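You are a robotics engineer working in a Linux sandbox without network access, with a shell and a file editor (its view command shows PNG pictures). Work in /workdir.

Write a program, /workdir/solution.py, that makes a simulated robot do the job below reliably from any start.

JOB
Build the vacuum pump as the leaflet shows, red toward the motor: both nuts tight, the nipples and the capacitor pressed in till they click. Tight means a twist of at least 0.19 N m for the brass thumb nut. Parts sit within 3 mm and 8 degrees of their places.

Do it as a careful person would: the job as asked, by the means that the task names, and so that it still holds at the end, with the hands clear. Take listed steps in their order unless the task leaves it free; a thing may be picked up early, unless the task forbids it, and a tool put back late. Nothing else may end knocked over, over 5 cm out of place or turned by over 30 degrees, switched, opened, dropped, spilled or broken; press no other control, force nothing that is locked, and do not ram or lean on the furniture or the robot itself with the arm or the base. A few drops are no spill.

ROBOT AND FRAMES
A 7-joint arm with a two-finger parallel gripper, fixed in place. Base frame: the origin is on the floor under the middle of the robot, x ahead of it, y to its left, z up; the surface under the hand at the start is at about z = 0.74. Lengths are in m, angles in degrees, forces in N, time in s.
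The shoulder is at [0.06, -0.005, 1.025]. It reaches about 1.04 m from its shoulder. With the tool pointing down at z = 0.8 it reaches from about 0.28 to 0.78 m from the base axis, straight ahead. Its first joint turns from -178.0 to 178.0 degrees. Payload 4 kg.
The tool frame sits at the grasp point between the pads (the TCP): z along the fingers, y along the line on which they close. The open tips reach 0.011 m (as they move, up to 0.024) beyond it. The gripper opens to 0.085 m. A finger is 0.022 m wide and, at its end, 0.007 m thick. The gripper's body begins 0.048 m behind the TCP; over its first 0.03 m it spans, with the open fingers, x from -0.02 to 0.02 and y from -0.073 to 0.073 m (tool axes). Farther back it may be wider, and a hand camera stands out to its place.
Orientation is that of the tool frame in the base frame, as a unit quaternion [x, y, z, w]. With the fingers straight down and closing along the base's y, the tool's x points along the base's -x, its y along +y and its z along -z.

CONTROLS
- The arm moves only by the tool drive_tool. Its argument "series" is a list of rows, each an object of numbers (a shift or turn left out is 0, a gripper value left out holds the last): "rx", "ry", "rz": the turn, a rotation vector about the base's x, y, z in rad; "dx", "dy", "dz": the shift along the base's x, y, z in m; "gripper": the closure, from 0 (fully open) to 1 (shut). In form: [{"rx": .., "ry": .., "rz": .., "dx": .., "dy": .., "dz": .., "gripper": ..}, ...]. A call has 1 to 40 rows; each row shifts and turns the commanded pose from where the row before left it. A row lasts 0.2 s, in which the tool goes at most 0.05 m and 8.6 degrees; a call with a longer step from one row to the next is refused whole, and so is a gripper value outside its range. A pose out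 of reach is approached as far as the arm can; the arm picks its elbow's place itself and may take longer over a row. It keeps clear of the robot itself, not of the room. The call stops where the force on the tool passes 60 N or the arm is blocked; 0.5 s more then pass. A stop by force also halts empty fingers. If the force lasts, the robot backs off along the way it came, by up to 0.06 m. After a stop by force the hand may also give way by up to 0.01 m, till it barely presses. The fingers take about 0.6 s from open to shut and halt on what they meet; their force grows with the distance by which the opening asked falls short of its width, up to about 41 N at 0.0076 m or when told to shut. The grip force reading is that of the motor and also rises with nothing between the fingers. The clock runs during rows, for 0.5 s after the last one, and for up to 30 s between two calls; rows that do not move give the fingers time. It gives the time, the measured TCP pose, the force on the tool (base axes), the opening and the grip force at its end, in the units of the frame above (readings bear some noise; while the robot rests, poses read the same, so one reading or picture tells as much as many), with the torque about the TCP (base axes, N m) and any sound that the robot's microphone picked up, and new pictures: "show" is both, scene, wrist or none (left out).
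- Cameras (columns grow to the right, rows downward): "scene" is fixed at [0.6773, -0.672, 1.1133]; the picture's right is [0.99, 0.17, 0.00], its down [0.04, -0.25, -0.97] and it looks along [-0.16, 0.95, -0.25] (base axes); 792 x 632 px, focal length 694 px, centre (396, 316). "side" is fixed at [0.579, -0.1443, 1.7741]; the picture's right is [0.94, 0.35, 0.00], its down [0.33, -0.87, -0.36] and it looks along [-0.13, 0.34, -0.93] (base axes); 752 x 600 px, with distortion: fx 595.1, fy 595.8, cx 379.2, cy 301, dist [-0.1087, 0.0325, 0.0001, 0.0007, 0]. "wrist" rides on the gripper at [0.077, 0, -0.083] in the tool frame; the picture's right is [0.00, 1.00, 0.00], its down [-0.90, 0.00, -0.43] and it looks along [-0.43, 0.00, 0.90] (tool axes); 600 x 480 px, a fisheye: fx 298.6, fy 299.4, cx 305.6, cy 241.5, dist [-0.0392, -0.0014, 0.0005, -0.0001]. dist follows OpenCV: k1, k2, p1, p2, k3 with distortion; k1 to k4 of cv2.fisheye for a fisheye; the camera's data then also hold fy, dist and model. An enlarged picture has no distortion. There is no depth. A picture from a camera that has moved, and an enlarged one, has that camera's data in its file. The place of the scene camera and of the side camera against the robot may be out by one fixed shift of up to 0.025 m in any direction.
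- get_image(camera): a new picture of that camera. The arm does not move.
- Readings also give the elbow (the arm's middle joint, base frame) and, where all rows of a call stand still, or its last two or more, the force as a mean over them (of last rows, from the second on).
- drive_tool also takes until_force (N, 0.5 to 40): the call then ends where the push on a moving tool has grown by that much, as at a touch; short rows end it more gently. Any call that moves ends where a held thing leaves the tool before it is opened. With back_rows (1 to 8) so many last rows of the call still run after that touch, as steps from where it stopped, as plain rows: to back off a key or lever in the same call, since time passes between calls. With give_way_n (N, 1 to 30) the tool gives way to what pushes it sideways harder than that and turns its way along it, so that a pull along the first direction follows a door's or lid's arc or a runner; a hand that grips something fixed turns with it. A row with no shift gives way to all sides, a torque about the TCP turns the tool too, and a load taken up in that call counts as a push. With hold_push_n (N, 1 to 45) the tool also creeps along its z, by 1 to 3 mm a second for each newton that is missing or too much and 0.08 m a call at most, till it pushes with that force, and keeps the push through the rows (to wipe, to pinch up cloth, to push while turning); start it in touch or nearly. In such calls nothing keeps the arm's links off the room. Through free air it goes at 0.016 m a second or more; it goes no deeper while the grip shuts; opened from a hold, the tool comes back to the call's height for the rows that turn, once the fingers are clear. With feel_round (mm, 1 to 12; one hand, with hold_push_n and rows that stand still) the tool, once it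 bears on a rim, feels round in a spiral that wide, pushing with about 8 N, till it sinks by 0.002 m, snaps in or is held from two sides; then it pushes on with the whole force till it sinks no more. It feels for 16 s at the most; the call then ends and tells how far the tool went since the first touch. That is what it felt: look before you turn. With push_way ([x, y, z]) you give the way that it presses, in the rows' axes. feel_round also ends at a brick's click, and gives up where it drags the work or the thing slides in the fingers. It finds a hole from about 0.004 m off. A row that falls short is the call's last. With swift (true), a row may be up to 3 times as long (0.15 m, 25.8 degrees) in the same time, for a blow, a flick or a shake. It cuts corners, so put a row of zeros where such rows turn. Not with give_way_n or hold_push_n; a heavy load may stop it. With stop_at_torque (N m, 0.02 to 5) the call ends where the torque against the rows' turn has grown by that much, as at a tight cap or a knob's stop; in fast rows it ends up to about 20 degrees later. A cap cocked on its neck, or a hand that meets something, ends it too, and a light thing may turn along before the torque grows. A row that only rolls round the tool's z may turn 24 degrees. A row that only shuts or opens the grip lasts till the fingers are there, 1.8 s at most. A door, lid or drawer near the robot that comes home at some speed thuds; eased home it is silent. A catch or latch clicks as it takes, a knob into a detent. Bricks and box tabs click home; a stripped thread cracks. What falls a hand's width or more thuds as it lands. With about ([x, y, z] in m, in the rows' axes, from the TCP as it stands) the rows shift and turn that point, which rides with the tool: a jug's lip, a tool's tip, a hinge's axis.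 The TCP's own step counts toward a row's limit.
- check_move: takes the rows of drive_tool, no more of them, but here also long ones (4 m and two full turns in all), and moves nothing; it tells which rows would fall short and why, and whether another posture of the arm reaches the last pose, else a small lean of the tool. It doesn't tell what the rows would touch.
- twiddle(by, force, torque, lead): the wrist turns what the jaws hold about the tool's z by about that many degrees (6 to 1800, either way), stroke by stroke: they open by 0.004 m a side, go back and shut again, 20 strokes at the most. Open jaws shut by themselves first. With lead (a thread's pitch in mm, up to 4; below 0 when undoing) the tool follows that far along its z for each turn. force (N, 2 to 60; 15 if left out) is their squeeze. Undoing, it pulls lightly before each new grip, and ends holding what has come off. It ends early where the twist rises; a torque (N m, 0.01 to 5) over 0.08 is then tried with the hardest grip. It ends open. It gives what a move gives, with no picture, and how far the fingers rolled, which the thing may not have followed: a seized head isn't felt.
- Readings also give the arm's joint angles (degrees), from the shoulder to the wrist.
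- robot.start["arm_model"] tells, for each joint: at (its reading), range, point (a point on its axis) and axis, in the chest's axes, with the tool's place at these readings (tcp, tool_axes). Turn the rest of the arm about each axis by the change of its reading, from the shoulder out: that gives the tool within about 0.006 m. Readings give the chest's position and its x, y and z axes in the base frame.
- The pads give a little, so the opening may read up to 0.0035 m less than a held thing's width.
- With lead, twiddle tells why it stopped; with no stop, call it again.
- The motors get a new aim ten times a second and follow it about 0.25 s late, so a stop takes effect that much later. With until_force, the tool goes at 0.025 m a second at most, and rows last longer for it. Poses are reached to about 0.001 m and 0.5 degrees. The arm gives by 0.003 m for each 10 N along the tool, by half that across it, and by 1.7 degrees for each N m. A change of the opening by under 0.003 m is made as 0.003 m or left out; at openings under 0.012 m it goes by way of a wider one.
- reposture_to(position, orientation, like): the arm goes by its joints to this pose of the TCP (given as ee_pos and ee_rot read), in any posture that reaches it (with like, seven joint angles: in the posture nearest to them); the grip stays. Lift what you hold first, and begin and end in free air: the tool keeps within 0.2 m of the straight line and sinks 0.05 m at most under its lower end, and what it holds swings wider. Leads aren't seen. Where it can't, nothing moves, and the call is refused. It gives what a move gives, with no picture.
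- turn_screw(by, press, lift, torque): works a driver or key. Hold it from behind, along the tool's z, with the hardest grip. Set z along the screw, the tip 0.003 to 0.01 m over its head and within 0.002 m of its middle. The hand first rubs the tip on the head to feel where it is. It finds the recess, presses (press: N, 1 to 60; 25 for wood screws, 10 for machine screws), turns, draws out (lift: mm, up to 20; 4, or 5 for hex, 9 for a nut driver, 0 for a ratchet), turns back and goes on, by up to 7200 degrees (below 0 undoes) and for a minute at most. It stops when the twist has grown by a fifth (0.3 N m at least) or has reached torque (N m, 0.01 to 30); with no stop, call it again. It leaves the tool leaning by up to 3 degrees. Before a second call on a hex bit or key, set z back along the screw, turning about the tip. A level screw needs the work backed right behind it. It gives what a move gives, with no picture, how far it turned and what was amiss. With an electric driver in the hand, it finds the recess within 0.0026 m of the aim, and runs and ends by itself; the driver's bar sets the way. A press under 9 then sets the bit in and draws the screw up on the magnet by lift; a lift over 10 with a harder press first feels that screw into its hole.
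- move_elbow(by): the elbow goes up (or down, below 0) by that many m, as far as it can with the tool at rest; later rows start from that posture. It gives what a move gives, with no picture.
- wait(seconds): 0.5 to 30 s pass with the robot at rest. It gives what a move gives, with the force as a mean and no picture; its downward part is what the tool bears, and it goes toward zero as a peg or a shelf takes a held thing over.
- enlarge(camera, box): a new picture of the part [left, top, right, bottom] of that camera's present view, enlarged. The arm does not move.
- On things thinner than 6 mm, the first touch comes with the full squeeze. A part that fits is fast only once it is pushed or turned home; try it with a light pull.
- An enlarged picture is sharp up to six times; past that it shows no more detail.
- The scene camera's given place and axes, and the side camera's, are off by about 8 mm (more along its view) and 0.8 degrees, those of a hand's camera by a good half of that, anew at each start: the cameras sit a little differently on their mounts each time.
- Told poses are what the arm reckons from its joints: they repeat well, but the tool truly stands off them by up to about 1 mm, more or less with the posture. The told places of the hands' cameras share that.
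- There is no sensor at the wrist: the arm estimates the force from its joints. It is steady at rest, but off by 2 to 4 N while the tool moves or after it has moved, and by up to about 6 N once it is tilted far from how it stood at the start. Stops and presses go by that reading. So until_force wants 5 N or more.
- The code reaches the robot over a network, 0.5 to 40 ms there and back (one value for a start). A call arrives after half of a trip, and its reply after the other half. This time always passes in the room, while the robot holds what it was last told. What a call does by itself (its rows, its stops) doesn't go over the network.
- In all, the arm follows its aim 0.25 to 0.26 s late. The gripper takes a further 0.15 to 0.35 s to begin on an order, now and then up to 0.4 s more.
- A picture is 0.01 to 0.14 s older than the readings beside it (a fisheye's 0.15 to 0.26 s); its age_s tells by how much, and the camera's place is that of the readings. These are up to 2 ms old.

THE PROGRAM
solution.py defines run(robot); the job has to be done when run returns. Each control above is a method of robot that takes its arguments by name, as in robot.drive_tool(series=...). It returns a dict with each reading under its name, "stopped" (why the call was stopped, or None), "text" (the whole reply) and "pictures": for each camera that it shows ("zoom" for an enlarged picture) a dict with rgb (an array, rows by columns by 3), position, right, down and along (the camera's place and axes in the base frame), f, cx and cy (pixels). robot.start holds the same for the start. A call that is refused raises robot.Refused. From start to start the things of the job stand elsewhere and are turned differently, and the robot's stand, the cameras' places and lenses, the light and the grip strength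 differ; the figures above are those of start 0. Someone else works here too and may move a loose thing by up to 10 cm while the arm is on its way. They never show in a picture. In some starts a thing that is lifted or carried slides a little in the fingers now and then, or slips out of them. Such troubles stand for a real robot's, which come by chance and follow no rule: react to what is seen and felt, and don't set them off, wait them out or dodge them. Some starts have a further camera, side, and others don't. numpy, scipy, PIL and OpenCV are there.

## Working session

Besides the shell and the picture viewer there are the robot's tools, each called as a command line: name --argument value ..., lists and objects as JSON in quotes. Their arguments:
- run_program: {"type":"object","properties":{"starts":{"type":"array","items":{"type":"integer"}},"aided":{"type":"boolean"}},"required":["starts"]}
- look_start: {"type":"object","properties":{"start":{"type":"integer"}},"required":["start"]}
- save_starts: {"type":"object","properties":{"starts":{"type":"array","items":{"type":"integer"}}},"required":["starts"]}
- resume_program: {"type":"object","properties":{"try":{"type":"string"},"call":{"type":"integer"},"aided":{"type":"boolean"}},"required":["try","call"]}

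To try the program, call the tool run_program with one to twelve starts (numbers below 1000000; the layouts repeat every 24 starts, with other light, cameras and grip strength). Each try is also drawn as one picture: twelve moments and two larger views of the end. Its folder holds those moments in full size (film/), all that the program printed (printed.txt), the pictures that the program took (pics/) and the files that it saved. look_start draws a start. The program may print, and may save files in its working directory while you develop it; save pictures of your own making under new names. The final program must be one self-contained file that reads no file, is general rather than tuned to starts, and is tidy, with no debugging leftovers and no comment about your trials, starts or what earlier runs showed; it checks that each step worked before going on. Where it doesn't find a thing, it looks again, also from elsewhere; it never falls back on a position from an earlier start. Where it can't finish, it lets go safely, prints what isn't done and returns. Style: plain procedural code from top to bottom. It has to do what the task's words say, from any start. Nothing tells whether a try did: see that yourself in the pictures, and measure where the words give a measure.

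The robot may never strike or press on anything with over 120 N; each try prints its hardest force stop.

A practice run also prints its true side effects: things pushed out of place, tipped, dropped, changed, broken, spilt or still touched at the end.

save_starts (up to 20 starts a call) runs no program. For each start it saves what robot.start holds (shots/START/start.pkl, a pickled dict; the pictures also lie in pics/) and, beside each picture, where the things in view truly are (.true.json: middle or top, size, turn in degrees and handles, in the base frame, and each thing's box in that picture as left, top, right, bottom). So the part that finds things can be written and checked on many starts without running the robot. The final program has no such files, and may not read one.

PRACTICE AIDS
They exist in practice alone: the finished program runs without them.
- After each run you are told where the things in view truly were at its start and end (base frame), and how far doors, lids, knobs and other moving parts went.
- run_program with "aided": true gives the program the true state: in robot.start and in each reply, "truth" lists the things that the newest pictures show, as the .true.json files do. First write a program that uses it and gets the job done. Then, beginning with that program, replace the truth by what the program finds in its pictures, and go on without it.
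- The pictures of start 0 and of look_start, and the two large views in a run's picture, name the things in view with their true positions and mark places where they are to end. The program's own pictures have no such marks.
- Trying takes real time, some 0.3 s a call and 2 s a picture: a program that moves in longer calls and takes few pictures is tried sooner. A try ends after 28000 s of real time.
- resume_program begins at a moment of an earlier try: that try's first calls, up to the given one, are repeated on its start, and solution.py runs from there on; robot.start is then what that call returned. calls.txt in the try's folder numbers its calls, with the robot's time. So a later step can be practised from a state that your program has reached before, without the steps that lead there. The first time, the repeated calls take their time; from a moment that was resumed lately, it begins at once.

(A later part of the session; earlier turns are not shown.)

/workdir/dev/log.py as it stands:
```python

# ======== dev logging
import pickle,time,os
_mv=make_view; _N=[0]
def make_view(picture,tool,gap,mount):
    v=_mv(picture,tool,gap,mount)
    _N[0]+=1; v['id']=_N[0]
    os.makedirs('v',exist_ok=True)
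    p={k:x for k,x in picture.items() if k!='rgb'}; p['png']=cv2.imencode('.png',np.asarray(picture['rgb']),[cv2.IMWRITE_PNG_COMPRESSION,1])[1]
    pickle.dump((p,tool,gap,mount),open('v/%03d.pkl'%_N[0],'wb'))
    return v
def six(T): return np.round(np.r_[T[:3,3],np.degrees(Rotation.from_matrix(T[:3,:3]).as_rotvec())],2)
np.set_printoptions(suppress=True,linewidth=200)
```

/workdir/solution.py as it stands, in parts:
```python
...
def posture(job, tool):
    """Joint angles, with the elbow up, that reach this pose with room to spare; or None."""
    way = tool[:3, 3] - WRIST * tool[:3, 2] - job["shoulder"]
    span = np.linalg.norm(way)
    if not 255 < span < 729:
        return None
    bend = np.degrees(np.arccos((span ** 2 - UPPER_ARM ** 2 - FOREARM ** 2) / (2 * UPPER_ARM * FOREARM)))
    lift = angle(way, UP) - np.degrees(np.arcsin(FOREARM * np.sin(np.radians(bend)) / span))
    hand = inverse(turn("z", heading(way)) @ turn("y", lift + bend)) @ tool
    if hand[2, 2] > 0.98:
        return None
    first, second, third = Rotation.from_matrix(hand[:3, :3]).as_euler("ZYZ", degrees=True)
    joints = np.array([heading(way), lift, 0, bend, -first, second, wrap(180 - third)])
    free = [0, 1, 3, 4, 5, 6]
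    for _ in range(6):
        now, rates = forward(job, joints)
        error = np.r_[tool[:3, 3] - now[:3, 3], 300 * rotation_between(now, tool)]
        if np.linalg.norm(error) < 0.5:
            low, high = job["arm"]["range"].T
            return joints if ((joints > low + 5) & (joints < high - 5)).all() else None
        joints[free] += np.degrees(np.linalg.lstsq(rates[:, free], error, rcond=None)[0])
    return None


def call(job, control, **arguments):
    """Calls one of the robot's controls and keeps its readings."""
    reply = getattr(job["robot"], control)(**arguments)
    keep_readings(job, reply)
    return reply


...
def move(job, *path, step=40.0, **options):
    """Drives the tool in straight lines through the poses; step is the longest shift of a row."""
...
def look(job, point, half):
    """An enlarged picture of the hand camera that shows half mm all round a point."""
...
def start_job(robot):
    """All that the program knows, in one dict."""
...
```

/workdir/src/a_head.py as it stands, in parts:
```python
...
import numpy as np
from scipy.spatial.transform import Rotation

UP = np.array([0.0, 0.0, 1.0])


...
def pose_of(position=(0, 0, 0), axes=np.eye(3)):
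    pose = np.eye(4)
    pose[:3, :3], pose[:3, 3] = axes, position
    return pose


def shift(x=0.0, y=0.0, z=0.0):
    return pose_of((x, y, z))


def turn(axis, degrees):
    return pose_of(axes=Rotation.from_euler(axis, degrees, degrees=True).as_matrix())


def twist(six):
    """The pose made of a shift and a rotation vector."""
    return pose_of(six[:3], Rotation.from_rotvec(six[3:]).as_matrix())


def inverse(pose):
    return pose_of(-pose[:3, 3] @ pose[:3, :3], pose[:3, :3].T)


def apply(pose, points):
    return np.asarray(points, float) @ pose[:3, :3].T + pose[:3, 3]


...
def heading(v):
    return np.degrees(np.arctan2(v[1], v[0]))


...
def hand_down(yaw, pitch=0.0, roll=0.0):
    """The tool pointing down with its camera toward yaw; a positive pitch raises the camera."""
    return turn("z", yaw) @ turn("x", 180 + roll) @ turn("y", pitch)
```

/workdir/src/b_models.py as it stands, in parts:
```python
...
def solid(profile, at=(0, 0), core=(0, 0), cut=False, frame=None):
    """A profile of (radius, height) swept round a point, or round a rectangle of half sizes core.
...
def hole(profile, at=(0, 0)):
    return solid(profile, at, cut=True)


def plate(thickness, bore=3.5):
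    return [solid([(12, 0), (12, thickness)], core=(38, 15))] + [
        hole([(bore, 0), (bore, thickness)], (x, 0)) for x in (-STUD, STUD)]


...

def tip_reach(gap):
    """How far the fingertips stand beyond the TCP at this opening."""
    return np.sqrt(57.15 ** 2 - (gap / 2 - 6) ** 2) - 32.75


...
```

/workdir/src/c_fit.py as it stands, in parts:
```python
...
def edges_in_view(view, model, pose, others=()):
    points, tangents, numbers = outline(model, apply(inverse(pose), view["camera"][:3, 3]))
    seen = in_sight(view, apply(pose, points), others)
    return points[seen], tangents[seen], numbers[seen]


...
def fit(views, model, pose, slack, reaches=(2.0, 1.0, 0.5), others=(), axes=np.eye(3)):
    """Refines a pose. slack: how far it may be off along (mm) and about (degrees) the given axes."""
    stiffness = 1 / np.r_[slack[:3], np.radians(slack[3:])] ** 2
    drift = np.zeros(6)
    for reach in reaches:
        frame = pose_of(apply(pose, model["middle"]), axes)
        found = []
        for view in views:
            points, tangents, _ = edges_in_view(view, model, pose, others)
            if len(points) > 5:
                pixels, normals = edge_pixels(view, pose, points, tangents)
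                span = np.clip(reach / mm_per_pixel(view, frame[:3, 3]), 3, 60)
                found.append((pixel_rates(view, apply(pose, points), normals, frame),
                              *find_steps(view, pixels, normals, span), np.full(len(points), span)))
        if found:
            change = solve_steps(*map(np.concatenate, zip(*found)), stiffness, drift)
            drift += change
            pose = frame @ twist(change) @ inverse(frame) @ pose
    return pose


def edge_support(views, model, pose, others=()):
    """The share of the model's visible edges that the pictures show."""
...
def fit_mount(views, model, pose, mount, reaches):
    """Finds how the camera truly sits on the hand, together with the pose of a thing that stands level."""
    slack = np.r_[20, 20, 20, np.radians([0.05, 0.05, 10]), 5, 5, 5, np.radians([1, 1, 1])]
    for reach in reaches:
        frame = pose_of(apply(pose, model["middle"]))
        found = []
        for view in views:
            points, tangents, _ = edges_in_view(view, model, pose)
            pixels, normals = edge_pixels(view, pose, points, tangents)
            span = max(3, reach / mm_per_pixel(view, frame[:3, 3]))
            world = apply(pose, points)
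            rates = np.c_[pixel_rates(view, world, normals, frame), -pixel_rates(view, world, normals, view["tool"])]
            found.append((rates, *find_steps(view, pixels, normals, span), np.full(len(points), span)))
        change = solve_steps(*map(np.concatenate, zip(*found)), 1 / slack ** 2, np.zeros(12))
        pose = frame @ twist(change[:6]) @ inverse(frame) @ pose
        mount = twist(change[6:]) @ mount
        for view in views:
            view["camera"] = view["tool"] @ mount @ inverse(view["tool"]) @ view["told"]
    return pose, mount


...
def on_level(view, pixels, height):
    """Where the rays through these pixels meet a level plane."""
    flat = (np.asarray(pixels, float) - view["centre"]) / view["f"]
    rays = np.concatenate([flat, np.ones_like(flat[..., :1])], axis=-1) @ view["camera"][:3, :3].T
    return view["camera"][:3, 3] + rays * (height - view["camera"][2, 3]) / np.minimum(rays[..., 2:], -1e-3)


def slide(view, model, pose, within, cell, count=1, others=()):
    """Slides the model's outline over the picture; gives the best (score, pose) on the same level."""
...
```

View /tmp/b.png

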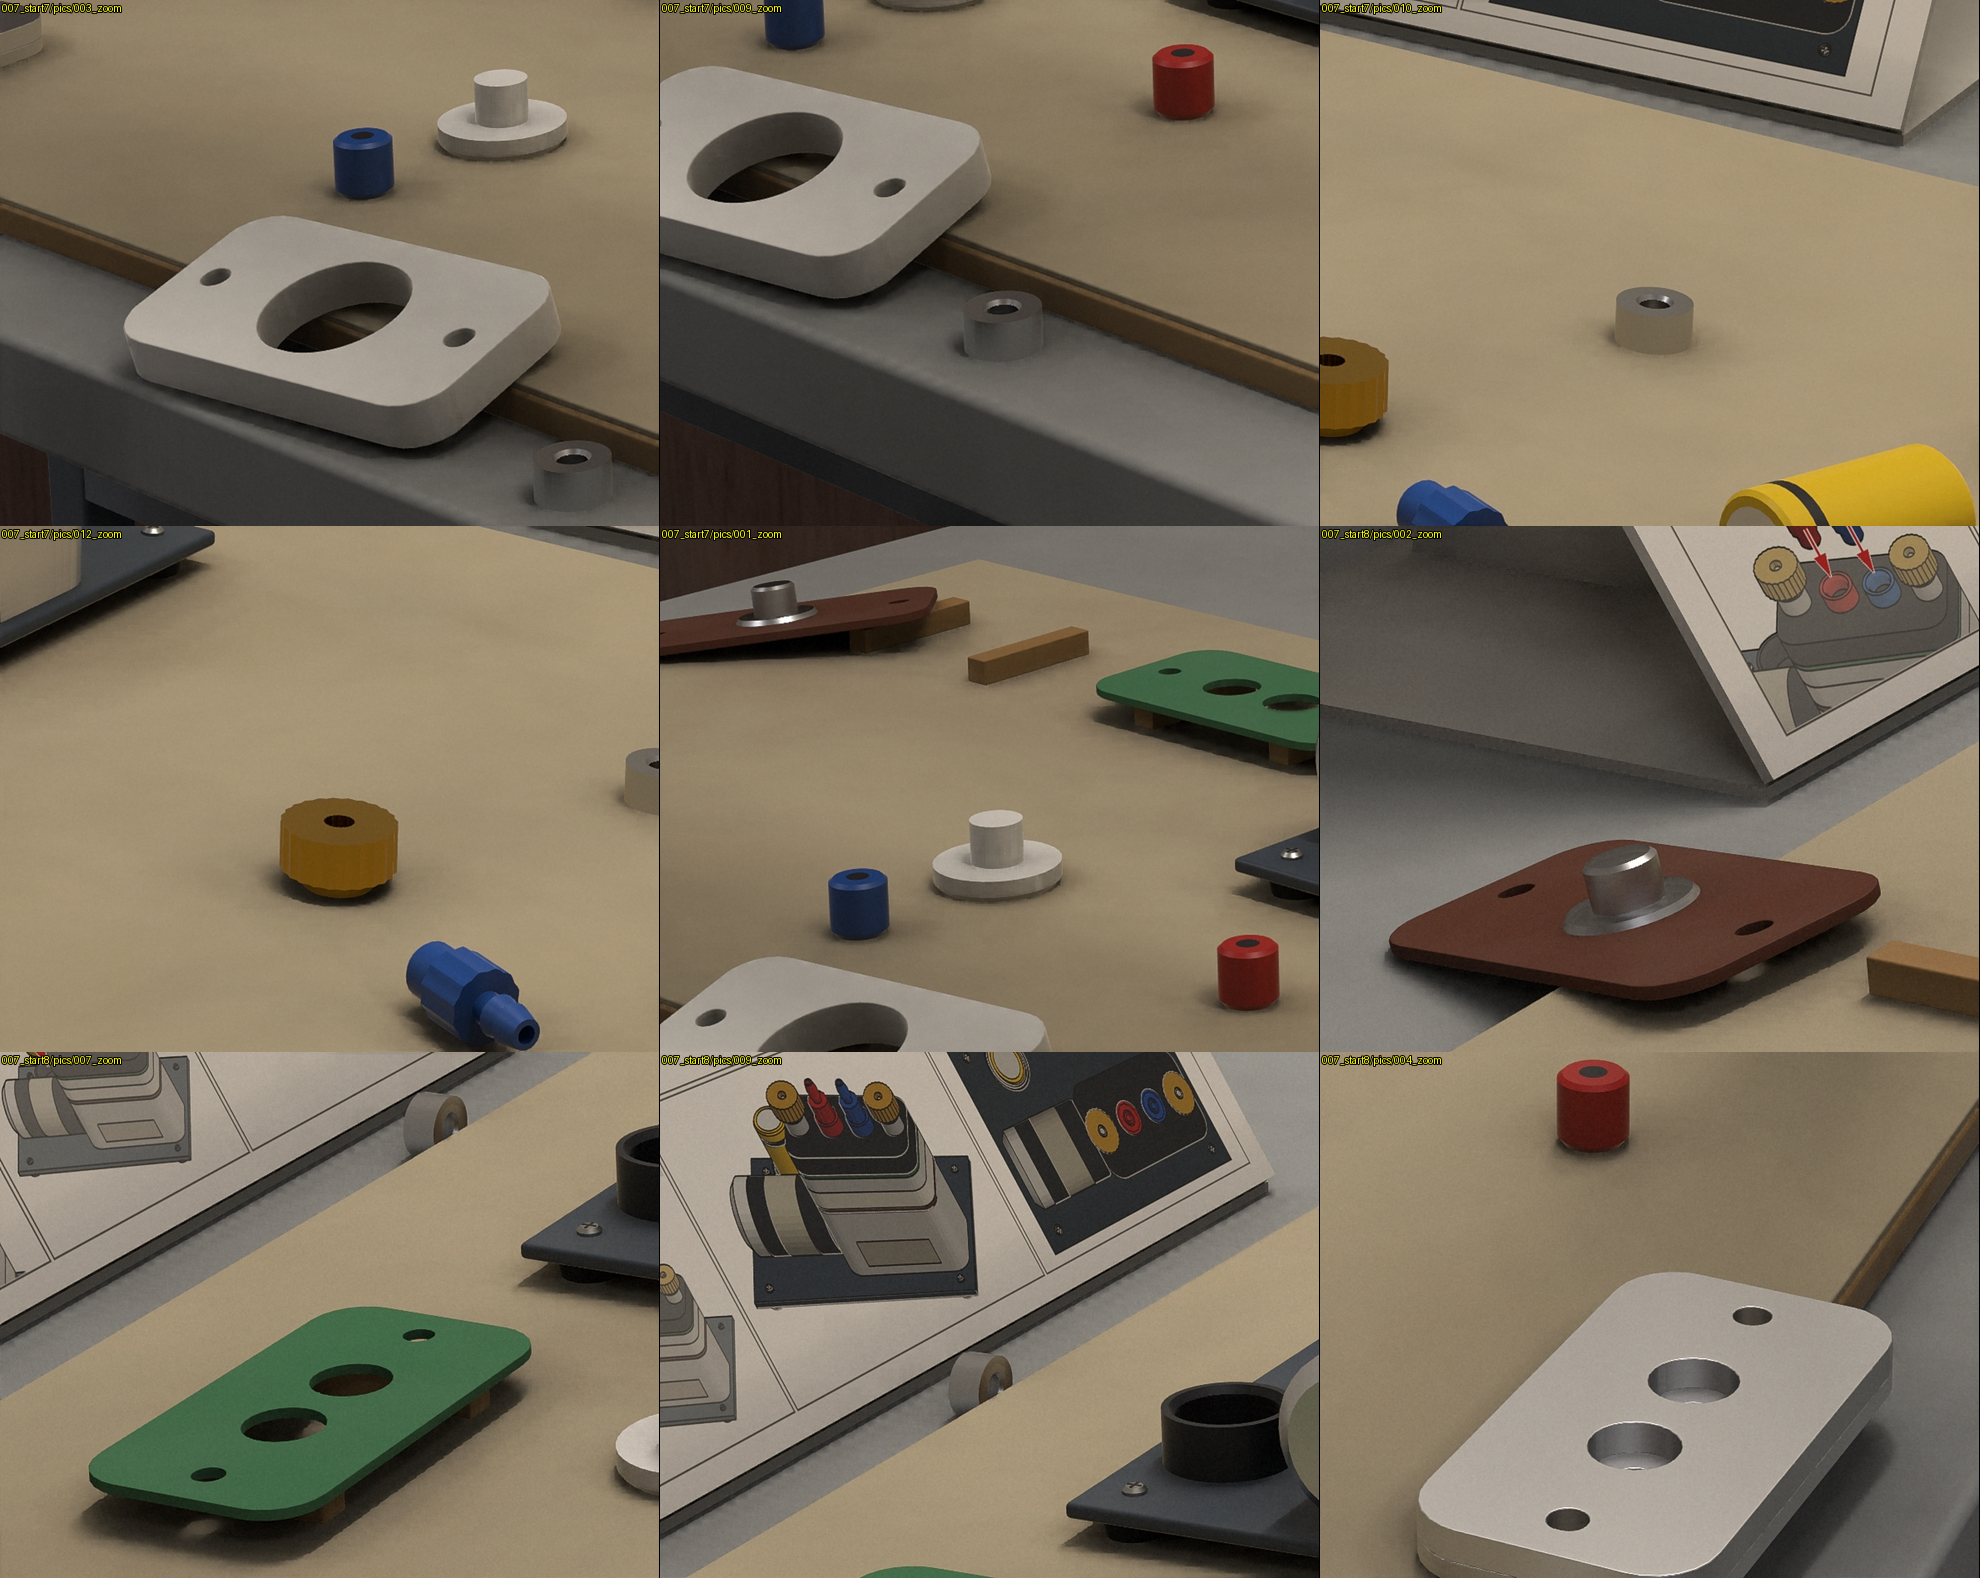

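```bash
cd /workdir && python3 - <<'E'
s=open('src/b_models.py').read()
i=s.index('def plate('); j=s.index('def tip_reach')
s=s[:i]+'''def pair(make, profile, distance):
    return [make(profile, (x, 0)) for x in (-distance, distance)]


def plate(thickness, bore=3.5):
    return [solid([(12, 0), (12, thickness)], core=(37.9, 14.9))] + pair(hole, [(bore, 0, 0), (bore, thickness)], STUD)


def make_model(shapes, height, radius, step, play=0.25):
    """radius bounds the model, step spaces its edge points, and its true edges may be off by play."""
    return {"shapes": shapes, "height": height, "radius": radius, "step": step, "play": play,
            "middle": np.array([0, 0, height / 2])}


# The pump's frame lies on the board under the bore, with x pointing away from the motor.
STUD, PORT, STUD_TOP, SOCKET = 39.0, 12.5, 118.0, (-83.1, 51.0)
BASE_PLATE = solid([(0.5, 6, 0), (0.5, 10)], (-35, 15), (88, 58))
MODELS = {
    "body": make_model([
        BASE_PLATE,
        solid([(12, 10, 0), (12, 55.9)], core=(37.9, 14.9)),
        hole([(17.75, 38), (17.75, 55.9)]),
        solid([(3.85, 38, 0), (3.85, 45.3), (2.6, 47)]),
        *pair(solid, [(2.7, 56, 0), (2.7, 103, 0), (3, 103, 0), (3, 116.5, 0), (2, STUD_TOP)], STUD),
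        solid([(15, 10), (15, 24.2)], SOCKET),
        hole([(13.15, 11, 0), (13.15, 24.2)], SOCKET),
        solid([(22, 50, 0), (22, 65.8), (22, 90), (22, 103.6), (22, 115, 0), (18, 120, 0)],
              frame=shift(z=33) @ turn("y", -90))], STUD_TOP, 110, 3),
    "piston": make_model([solid([(17, 0.3), (17, 6), (7, 6, 0), (7, 17.6)])], 17.6, 19, 1.2),
    "diaphragm": make_model(plate(3) + [solid([(12, 3, 0), (12, 4.5), (6, 4.5, 0), (6, 13.8)])], 14, 55, 2),
    "chamber plate": make_model(plate(11.8) + [hole([(18, 0), (18, 11.8)])], 12, 55, 2),
    "valve plate": make_model(plate(9.7) + pair(hole, [(3, 0, 0), (3, 3.8), (8.2, 3.8, 0), (8.2, 9.7)], PORT), 10, 55, 2),
    "valve": make_model([solid([(6.4, 0, 0), (7.45, 1.2), (7.45, 13.7), (6.3, 15, 0), (2.9, 15.3)])], 15, 11, 0.7),
    "gasket": make_model(plate(2) + pair(hole, [(8.75, 0, 0), (8.75, 2)], PORT), 2, 55, 2),
    "head": make_model(plate(12, 4) + pair(solid, [(9.5, 12), (9.5, 21)], PORT)
                       + pair(hole, [(6.25, 10, 0), (6.25, 19.4), (7.5, 21)], PORT), 21, 55, 2),
    "collar": make_model([solid([(8.5, 0), (8.5, 9)]), hole([(4.1, 0), (3.4, 1, 0), (3.4, 8, 0), (4.1, 9)])], 9, 10, 0.7),
    "nut": make_model([solid([(8, 0), (8, 4, 0), (12.3, 4), (12.3, 14)]), hole([(3.2, 0), (3.2, 14)])], 14, 14, 0.9, 0.4),
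    "nipple": make_model([solid([(4.85, 0), (5.9, 1.3, 0), (5.9, 9, 0), (7.8, 9), (7.8, 20), (3.25, 20, 0), (3.25, 24, 0),
                                 (4.35, 24), (3.25, 28, 0), (4.35, 28), (3.1, 33)])], 33, 18, 0.8, 0.35),
    "capacitor": make_model([solid([(11.3, 0), (12.5, 1.3, 0), (12.5, 36), (12.5, 38.9), (12.5, 43.9, 0), (11.4, 45),
                                    (9.4, 45)])], 45, 26, 1.2),
}
UPPER_ARM, FOREARM, WRIST = 420.8, 314.3, 309.5


'''+s[j:]
open('src/b_models.py','w').write(s)
E
cat > src/f_find.py <<'E'
# ---------------------------------------------------------------- finding the pump

def pump_in_view(view):
    """The pump's pose in a wide picture from above, with its score."""
    flat, body = make_model([BASE_PLATE], 10, 110, 4), MODELS["body"]
    under = on_level(view, np.array(view["rgb"].shape[1::-1]) * (0.5, 0.3), TABLE + 10)
    guesses = [found for yaw in range(0, 180, 5) for found in
               slide(view, flat, pose_of(under) @ turn("z", yaw), 900, 3, count=3)]
    about_middle = shift(*BASE_PLATE["at"]) @ turn("z", 180) @ shift(*-BASE_PLATE["at"])
    guesses = [found for _, pose in best_of(guesses, 40) for way in (pose, pose @ about_middle)
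               for found in slide(view, body, way, 15, 2)]
    poses = [fit([view], body, pose, (10, 10, 5, 0.1, 0.1, 5), (6, 4, 3)) for _, pose in best_of(guesses, 4)]
    return best_of([(edge_support([view], body, pose), pose) for pose in poses] + [(0.0, None)], 1)[0]


def best_of(scored, count):
    return sorted(scored, key=lambda entry: -entry[0])[:count]


def viewpoint(job, point, yaw, pitch, distance):
    """The tool pose from which the hand camera looks straight at a point."""
    hand = hand_down(yaw, pitch)
    return pose_of(point - apply(hand @ job["camera"], (0, 0, distance))) @ hand


def calibrate(job, pump):
    """Looks at the pump from several sides, to learn its pose and how the camera truly sits."""
    body, middle = MODELS["body"], apply(pump, (-25, 8, 45))
    outward = heading(middle - job["shoulder"])
    views = []
    for yaw, pitch, distance in [(150, -5, 290), (90, 30, 310), (90, -15, 290), (0, 25, 290),
                                 (-90, 30, 310), (-90, -15, 290), (-150, 10, 300)]:
        tool = viewpoint(job, middle, outward + yaw, pitch, distance)
        if posture(job, tool) is not None:
            travel(job, tool)
            views.append(look(job, middle, 100))
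    singles = [fit([view], body, slide(view, body, pump, 25, 1.2)[0][1], (10, 10, 10, 0.5, 0.5, 3), (4, 3, 2, 1))
               for view in views]
    corners = np.array([(x, y, z) for x in (-100, 50) for y in (-40, 70) for z in (10, 60)])

    def mismatch(x):
        wanted = apply(pump @ twist(np.r_[x[6:9], 0, 0, x[9]]), corners)
        seen = [apply(view["tool"] @ twist(x[:6]) @ inverse(view["tool"]) @ pose, corners) for view, pose in zip(views, singles)]
        return np.r_[(seen - wanted).ravel(), x[:3] / 5, x[3:6] * 60]

    x = least_squares(mismatch, np.zeros(10), loss="soft_l1").x
    mount = twist(x[:6]) @ job["mount"]
    job["pump"], job["mount"] = fit_mount(views, body, pump @ twist(np.r_[x[6:9], 0, 0, x[9]]), mount, (2, 1.5, 1, 1, 1))
    return edge_support(views, body, job["pump"])


E
python3 - <<'E'
s=open('/workdir/src/a_head.py').read()
s=s.replace("from scipy.spatial","from scipy.optimize import least_squares\nfrom scipy.spatial").replace("UP = np.array([0.0, 0.0, 1.0])","UP = np.array([0.0, 0.0, 1.0])\nTABLE = 740.0")
open('/workdir/src/a_head.py','w').write(s)
s=open('/workdir/src/c_fit.py').read()
s=s.replace('''        found = []
        for view in views:
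            points, tangents, _ = edges_in_view(view, model, pose)
''','''        found = []
        for view in views:
            view["camera"] = view["tool"] @ mount @ inverse(view["tool"]) @ view["told"]
            points, tangents, _ = edges_in_view(view, model, pose)
''').replace('''        for view in views:
            view["camera"] = view["tool"] @ mount @ inverse(view["tool"]) @ view["told"]
    return pose, mount''','''    return pose, mount''').replace("np.radians([0.05, 0.05, 10])","np.radians([0.003, 0.003, 10])")
open('/workdir/src/c_fit.py','w').write(s)
E
cat src/*.py dev/log.py - > solution.py <<'E'
def travel(job,t):
    q=posture(job,t)
    r=call(job,'reposture_to',position=list(t[:3,3]/1000),orientation=list(Rotation.from_matrix(t[:3,:3]).as_quat()),like=list(q))
    job['aim']=t; job['still']=False
def run(robot):
    t0=time.time()
    job=start_job(robot)
    az=heading(job['tool'][:3,3]-job['shoulder'])
    for da in (0,35,-35):
        c=np.r_[job['shoulder'][:2],750]+apply(turn('z',az+da),(500,0,0))
        travel(job,viewpoint(job,c,az+da,25,480))
        s,P=pump_in_view(look(job,c,600)); print(s,time.time()-t0)
        if s>.4: break
    P=pose_of(P[:3,3])@turn('z',heading(P[:3,0]))
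    print(six(P)); print(calibrate(job,P),six(job['pump']),six(job['mount']),time.time()-t0)
    P=job['pump']; pickle.dump((P,job['mount'],_N[0]),open('cal.pkl','wb'))
    for x in (-335,-35,265):
        c=apply(P,(x,-20,0)); az=heading(c-job['shoulder'])
        for pitch in (25,30,35,40,45,50,20,15,10):
            t=viewpoint(job,c,az,pitch,400)
            if posture(job,t) is not None: break
        travel(job,t); print(pitch)
        for dx in (-85,85):
            for y in (-120,90): look(job,apply(P,(x+dx+(x+35)*.1,y,0)),135)
    print(time.time()-t0,t0%10000)
    t=pose_of(apply(P,(0,0,200)))@hand_down(heading(P[:3,0])); travel(job,t); move(job,t@turn('z',-90),t@turn('z',-179))
    print(job['joints'],six(inverse(job['aim'])@job['tool']),robot.wait(seconds=.5)['clock'])
    r=call(job,'move_elbow',by=.2); print(job['joints'],six(inverse(job['aim'])@job['tool']),r['clock'],r['text'].split('\n')[-1])
E
```

```text
(no output)
```

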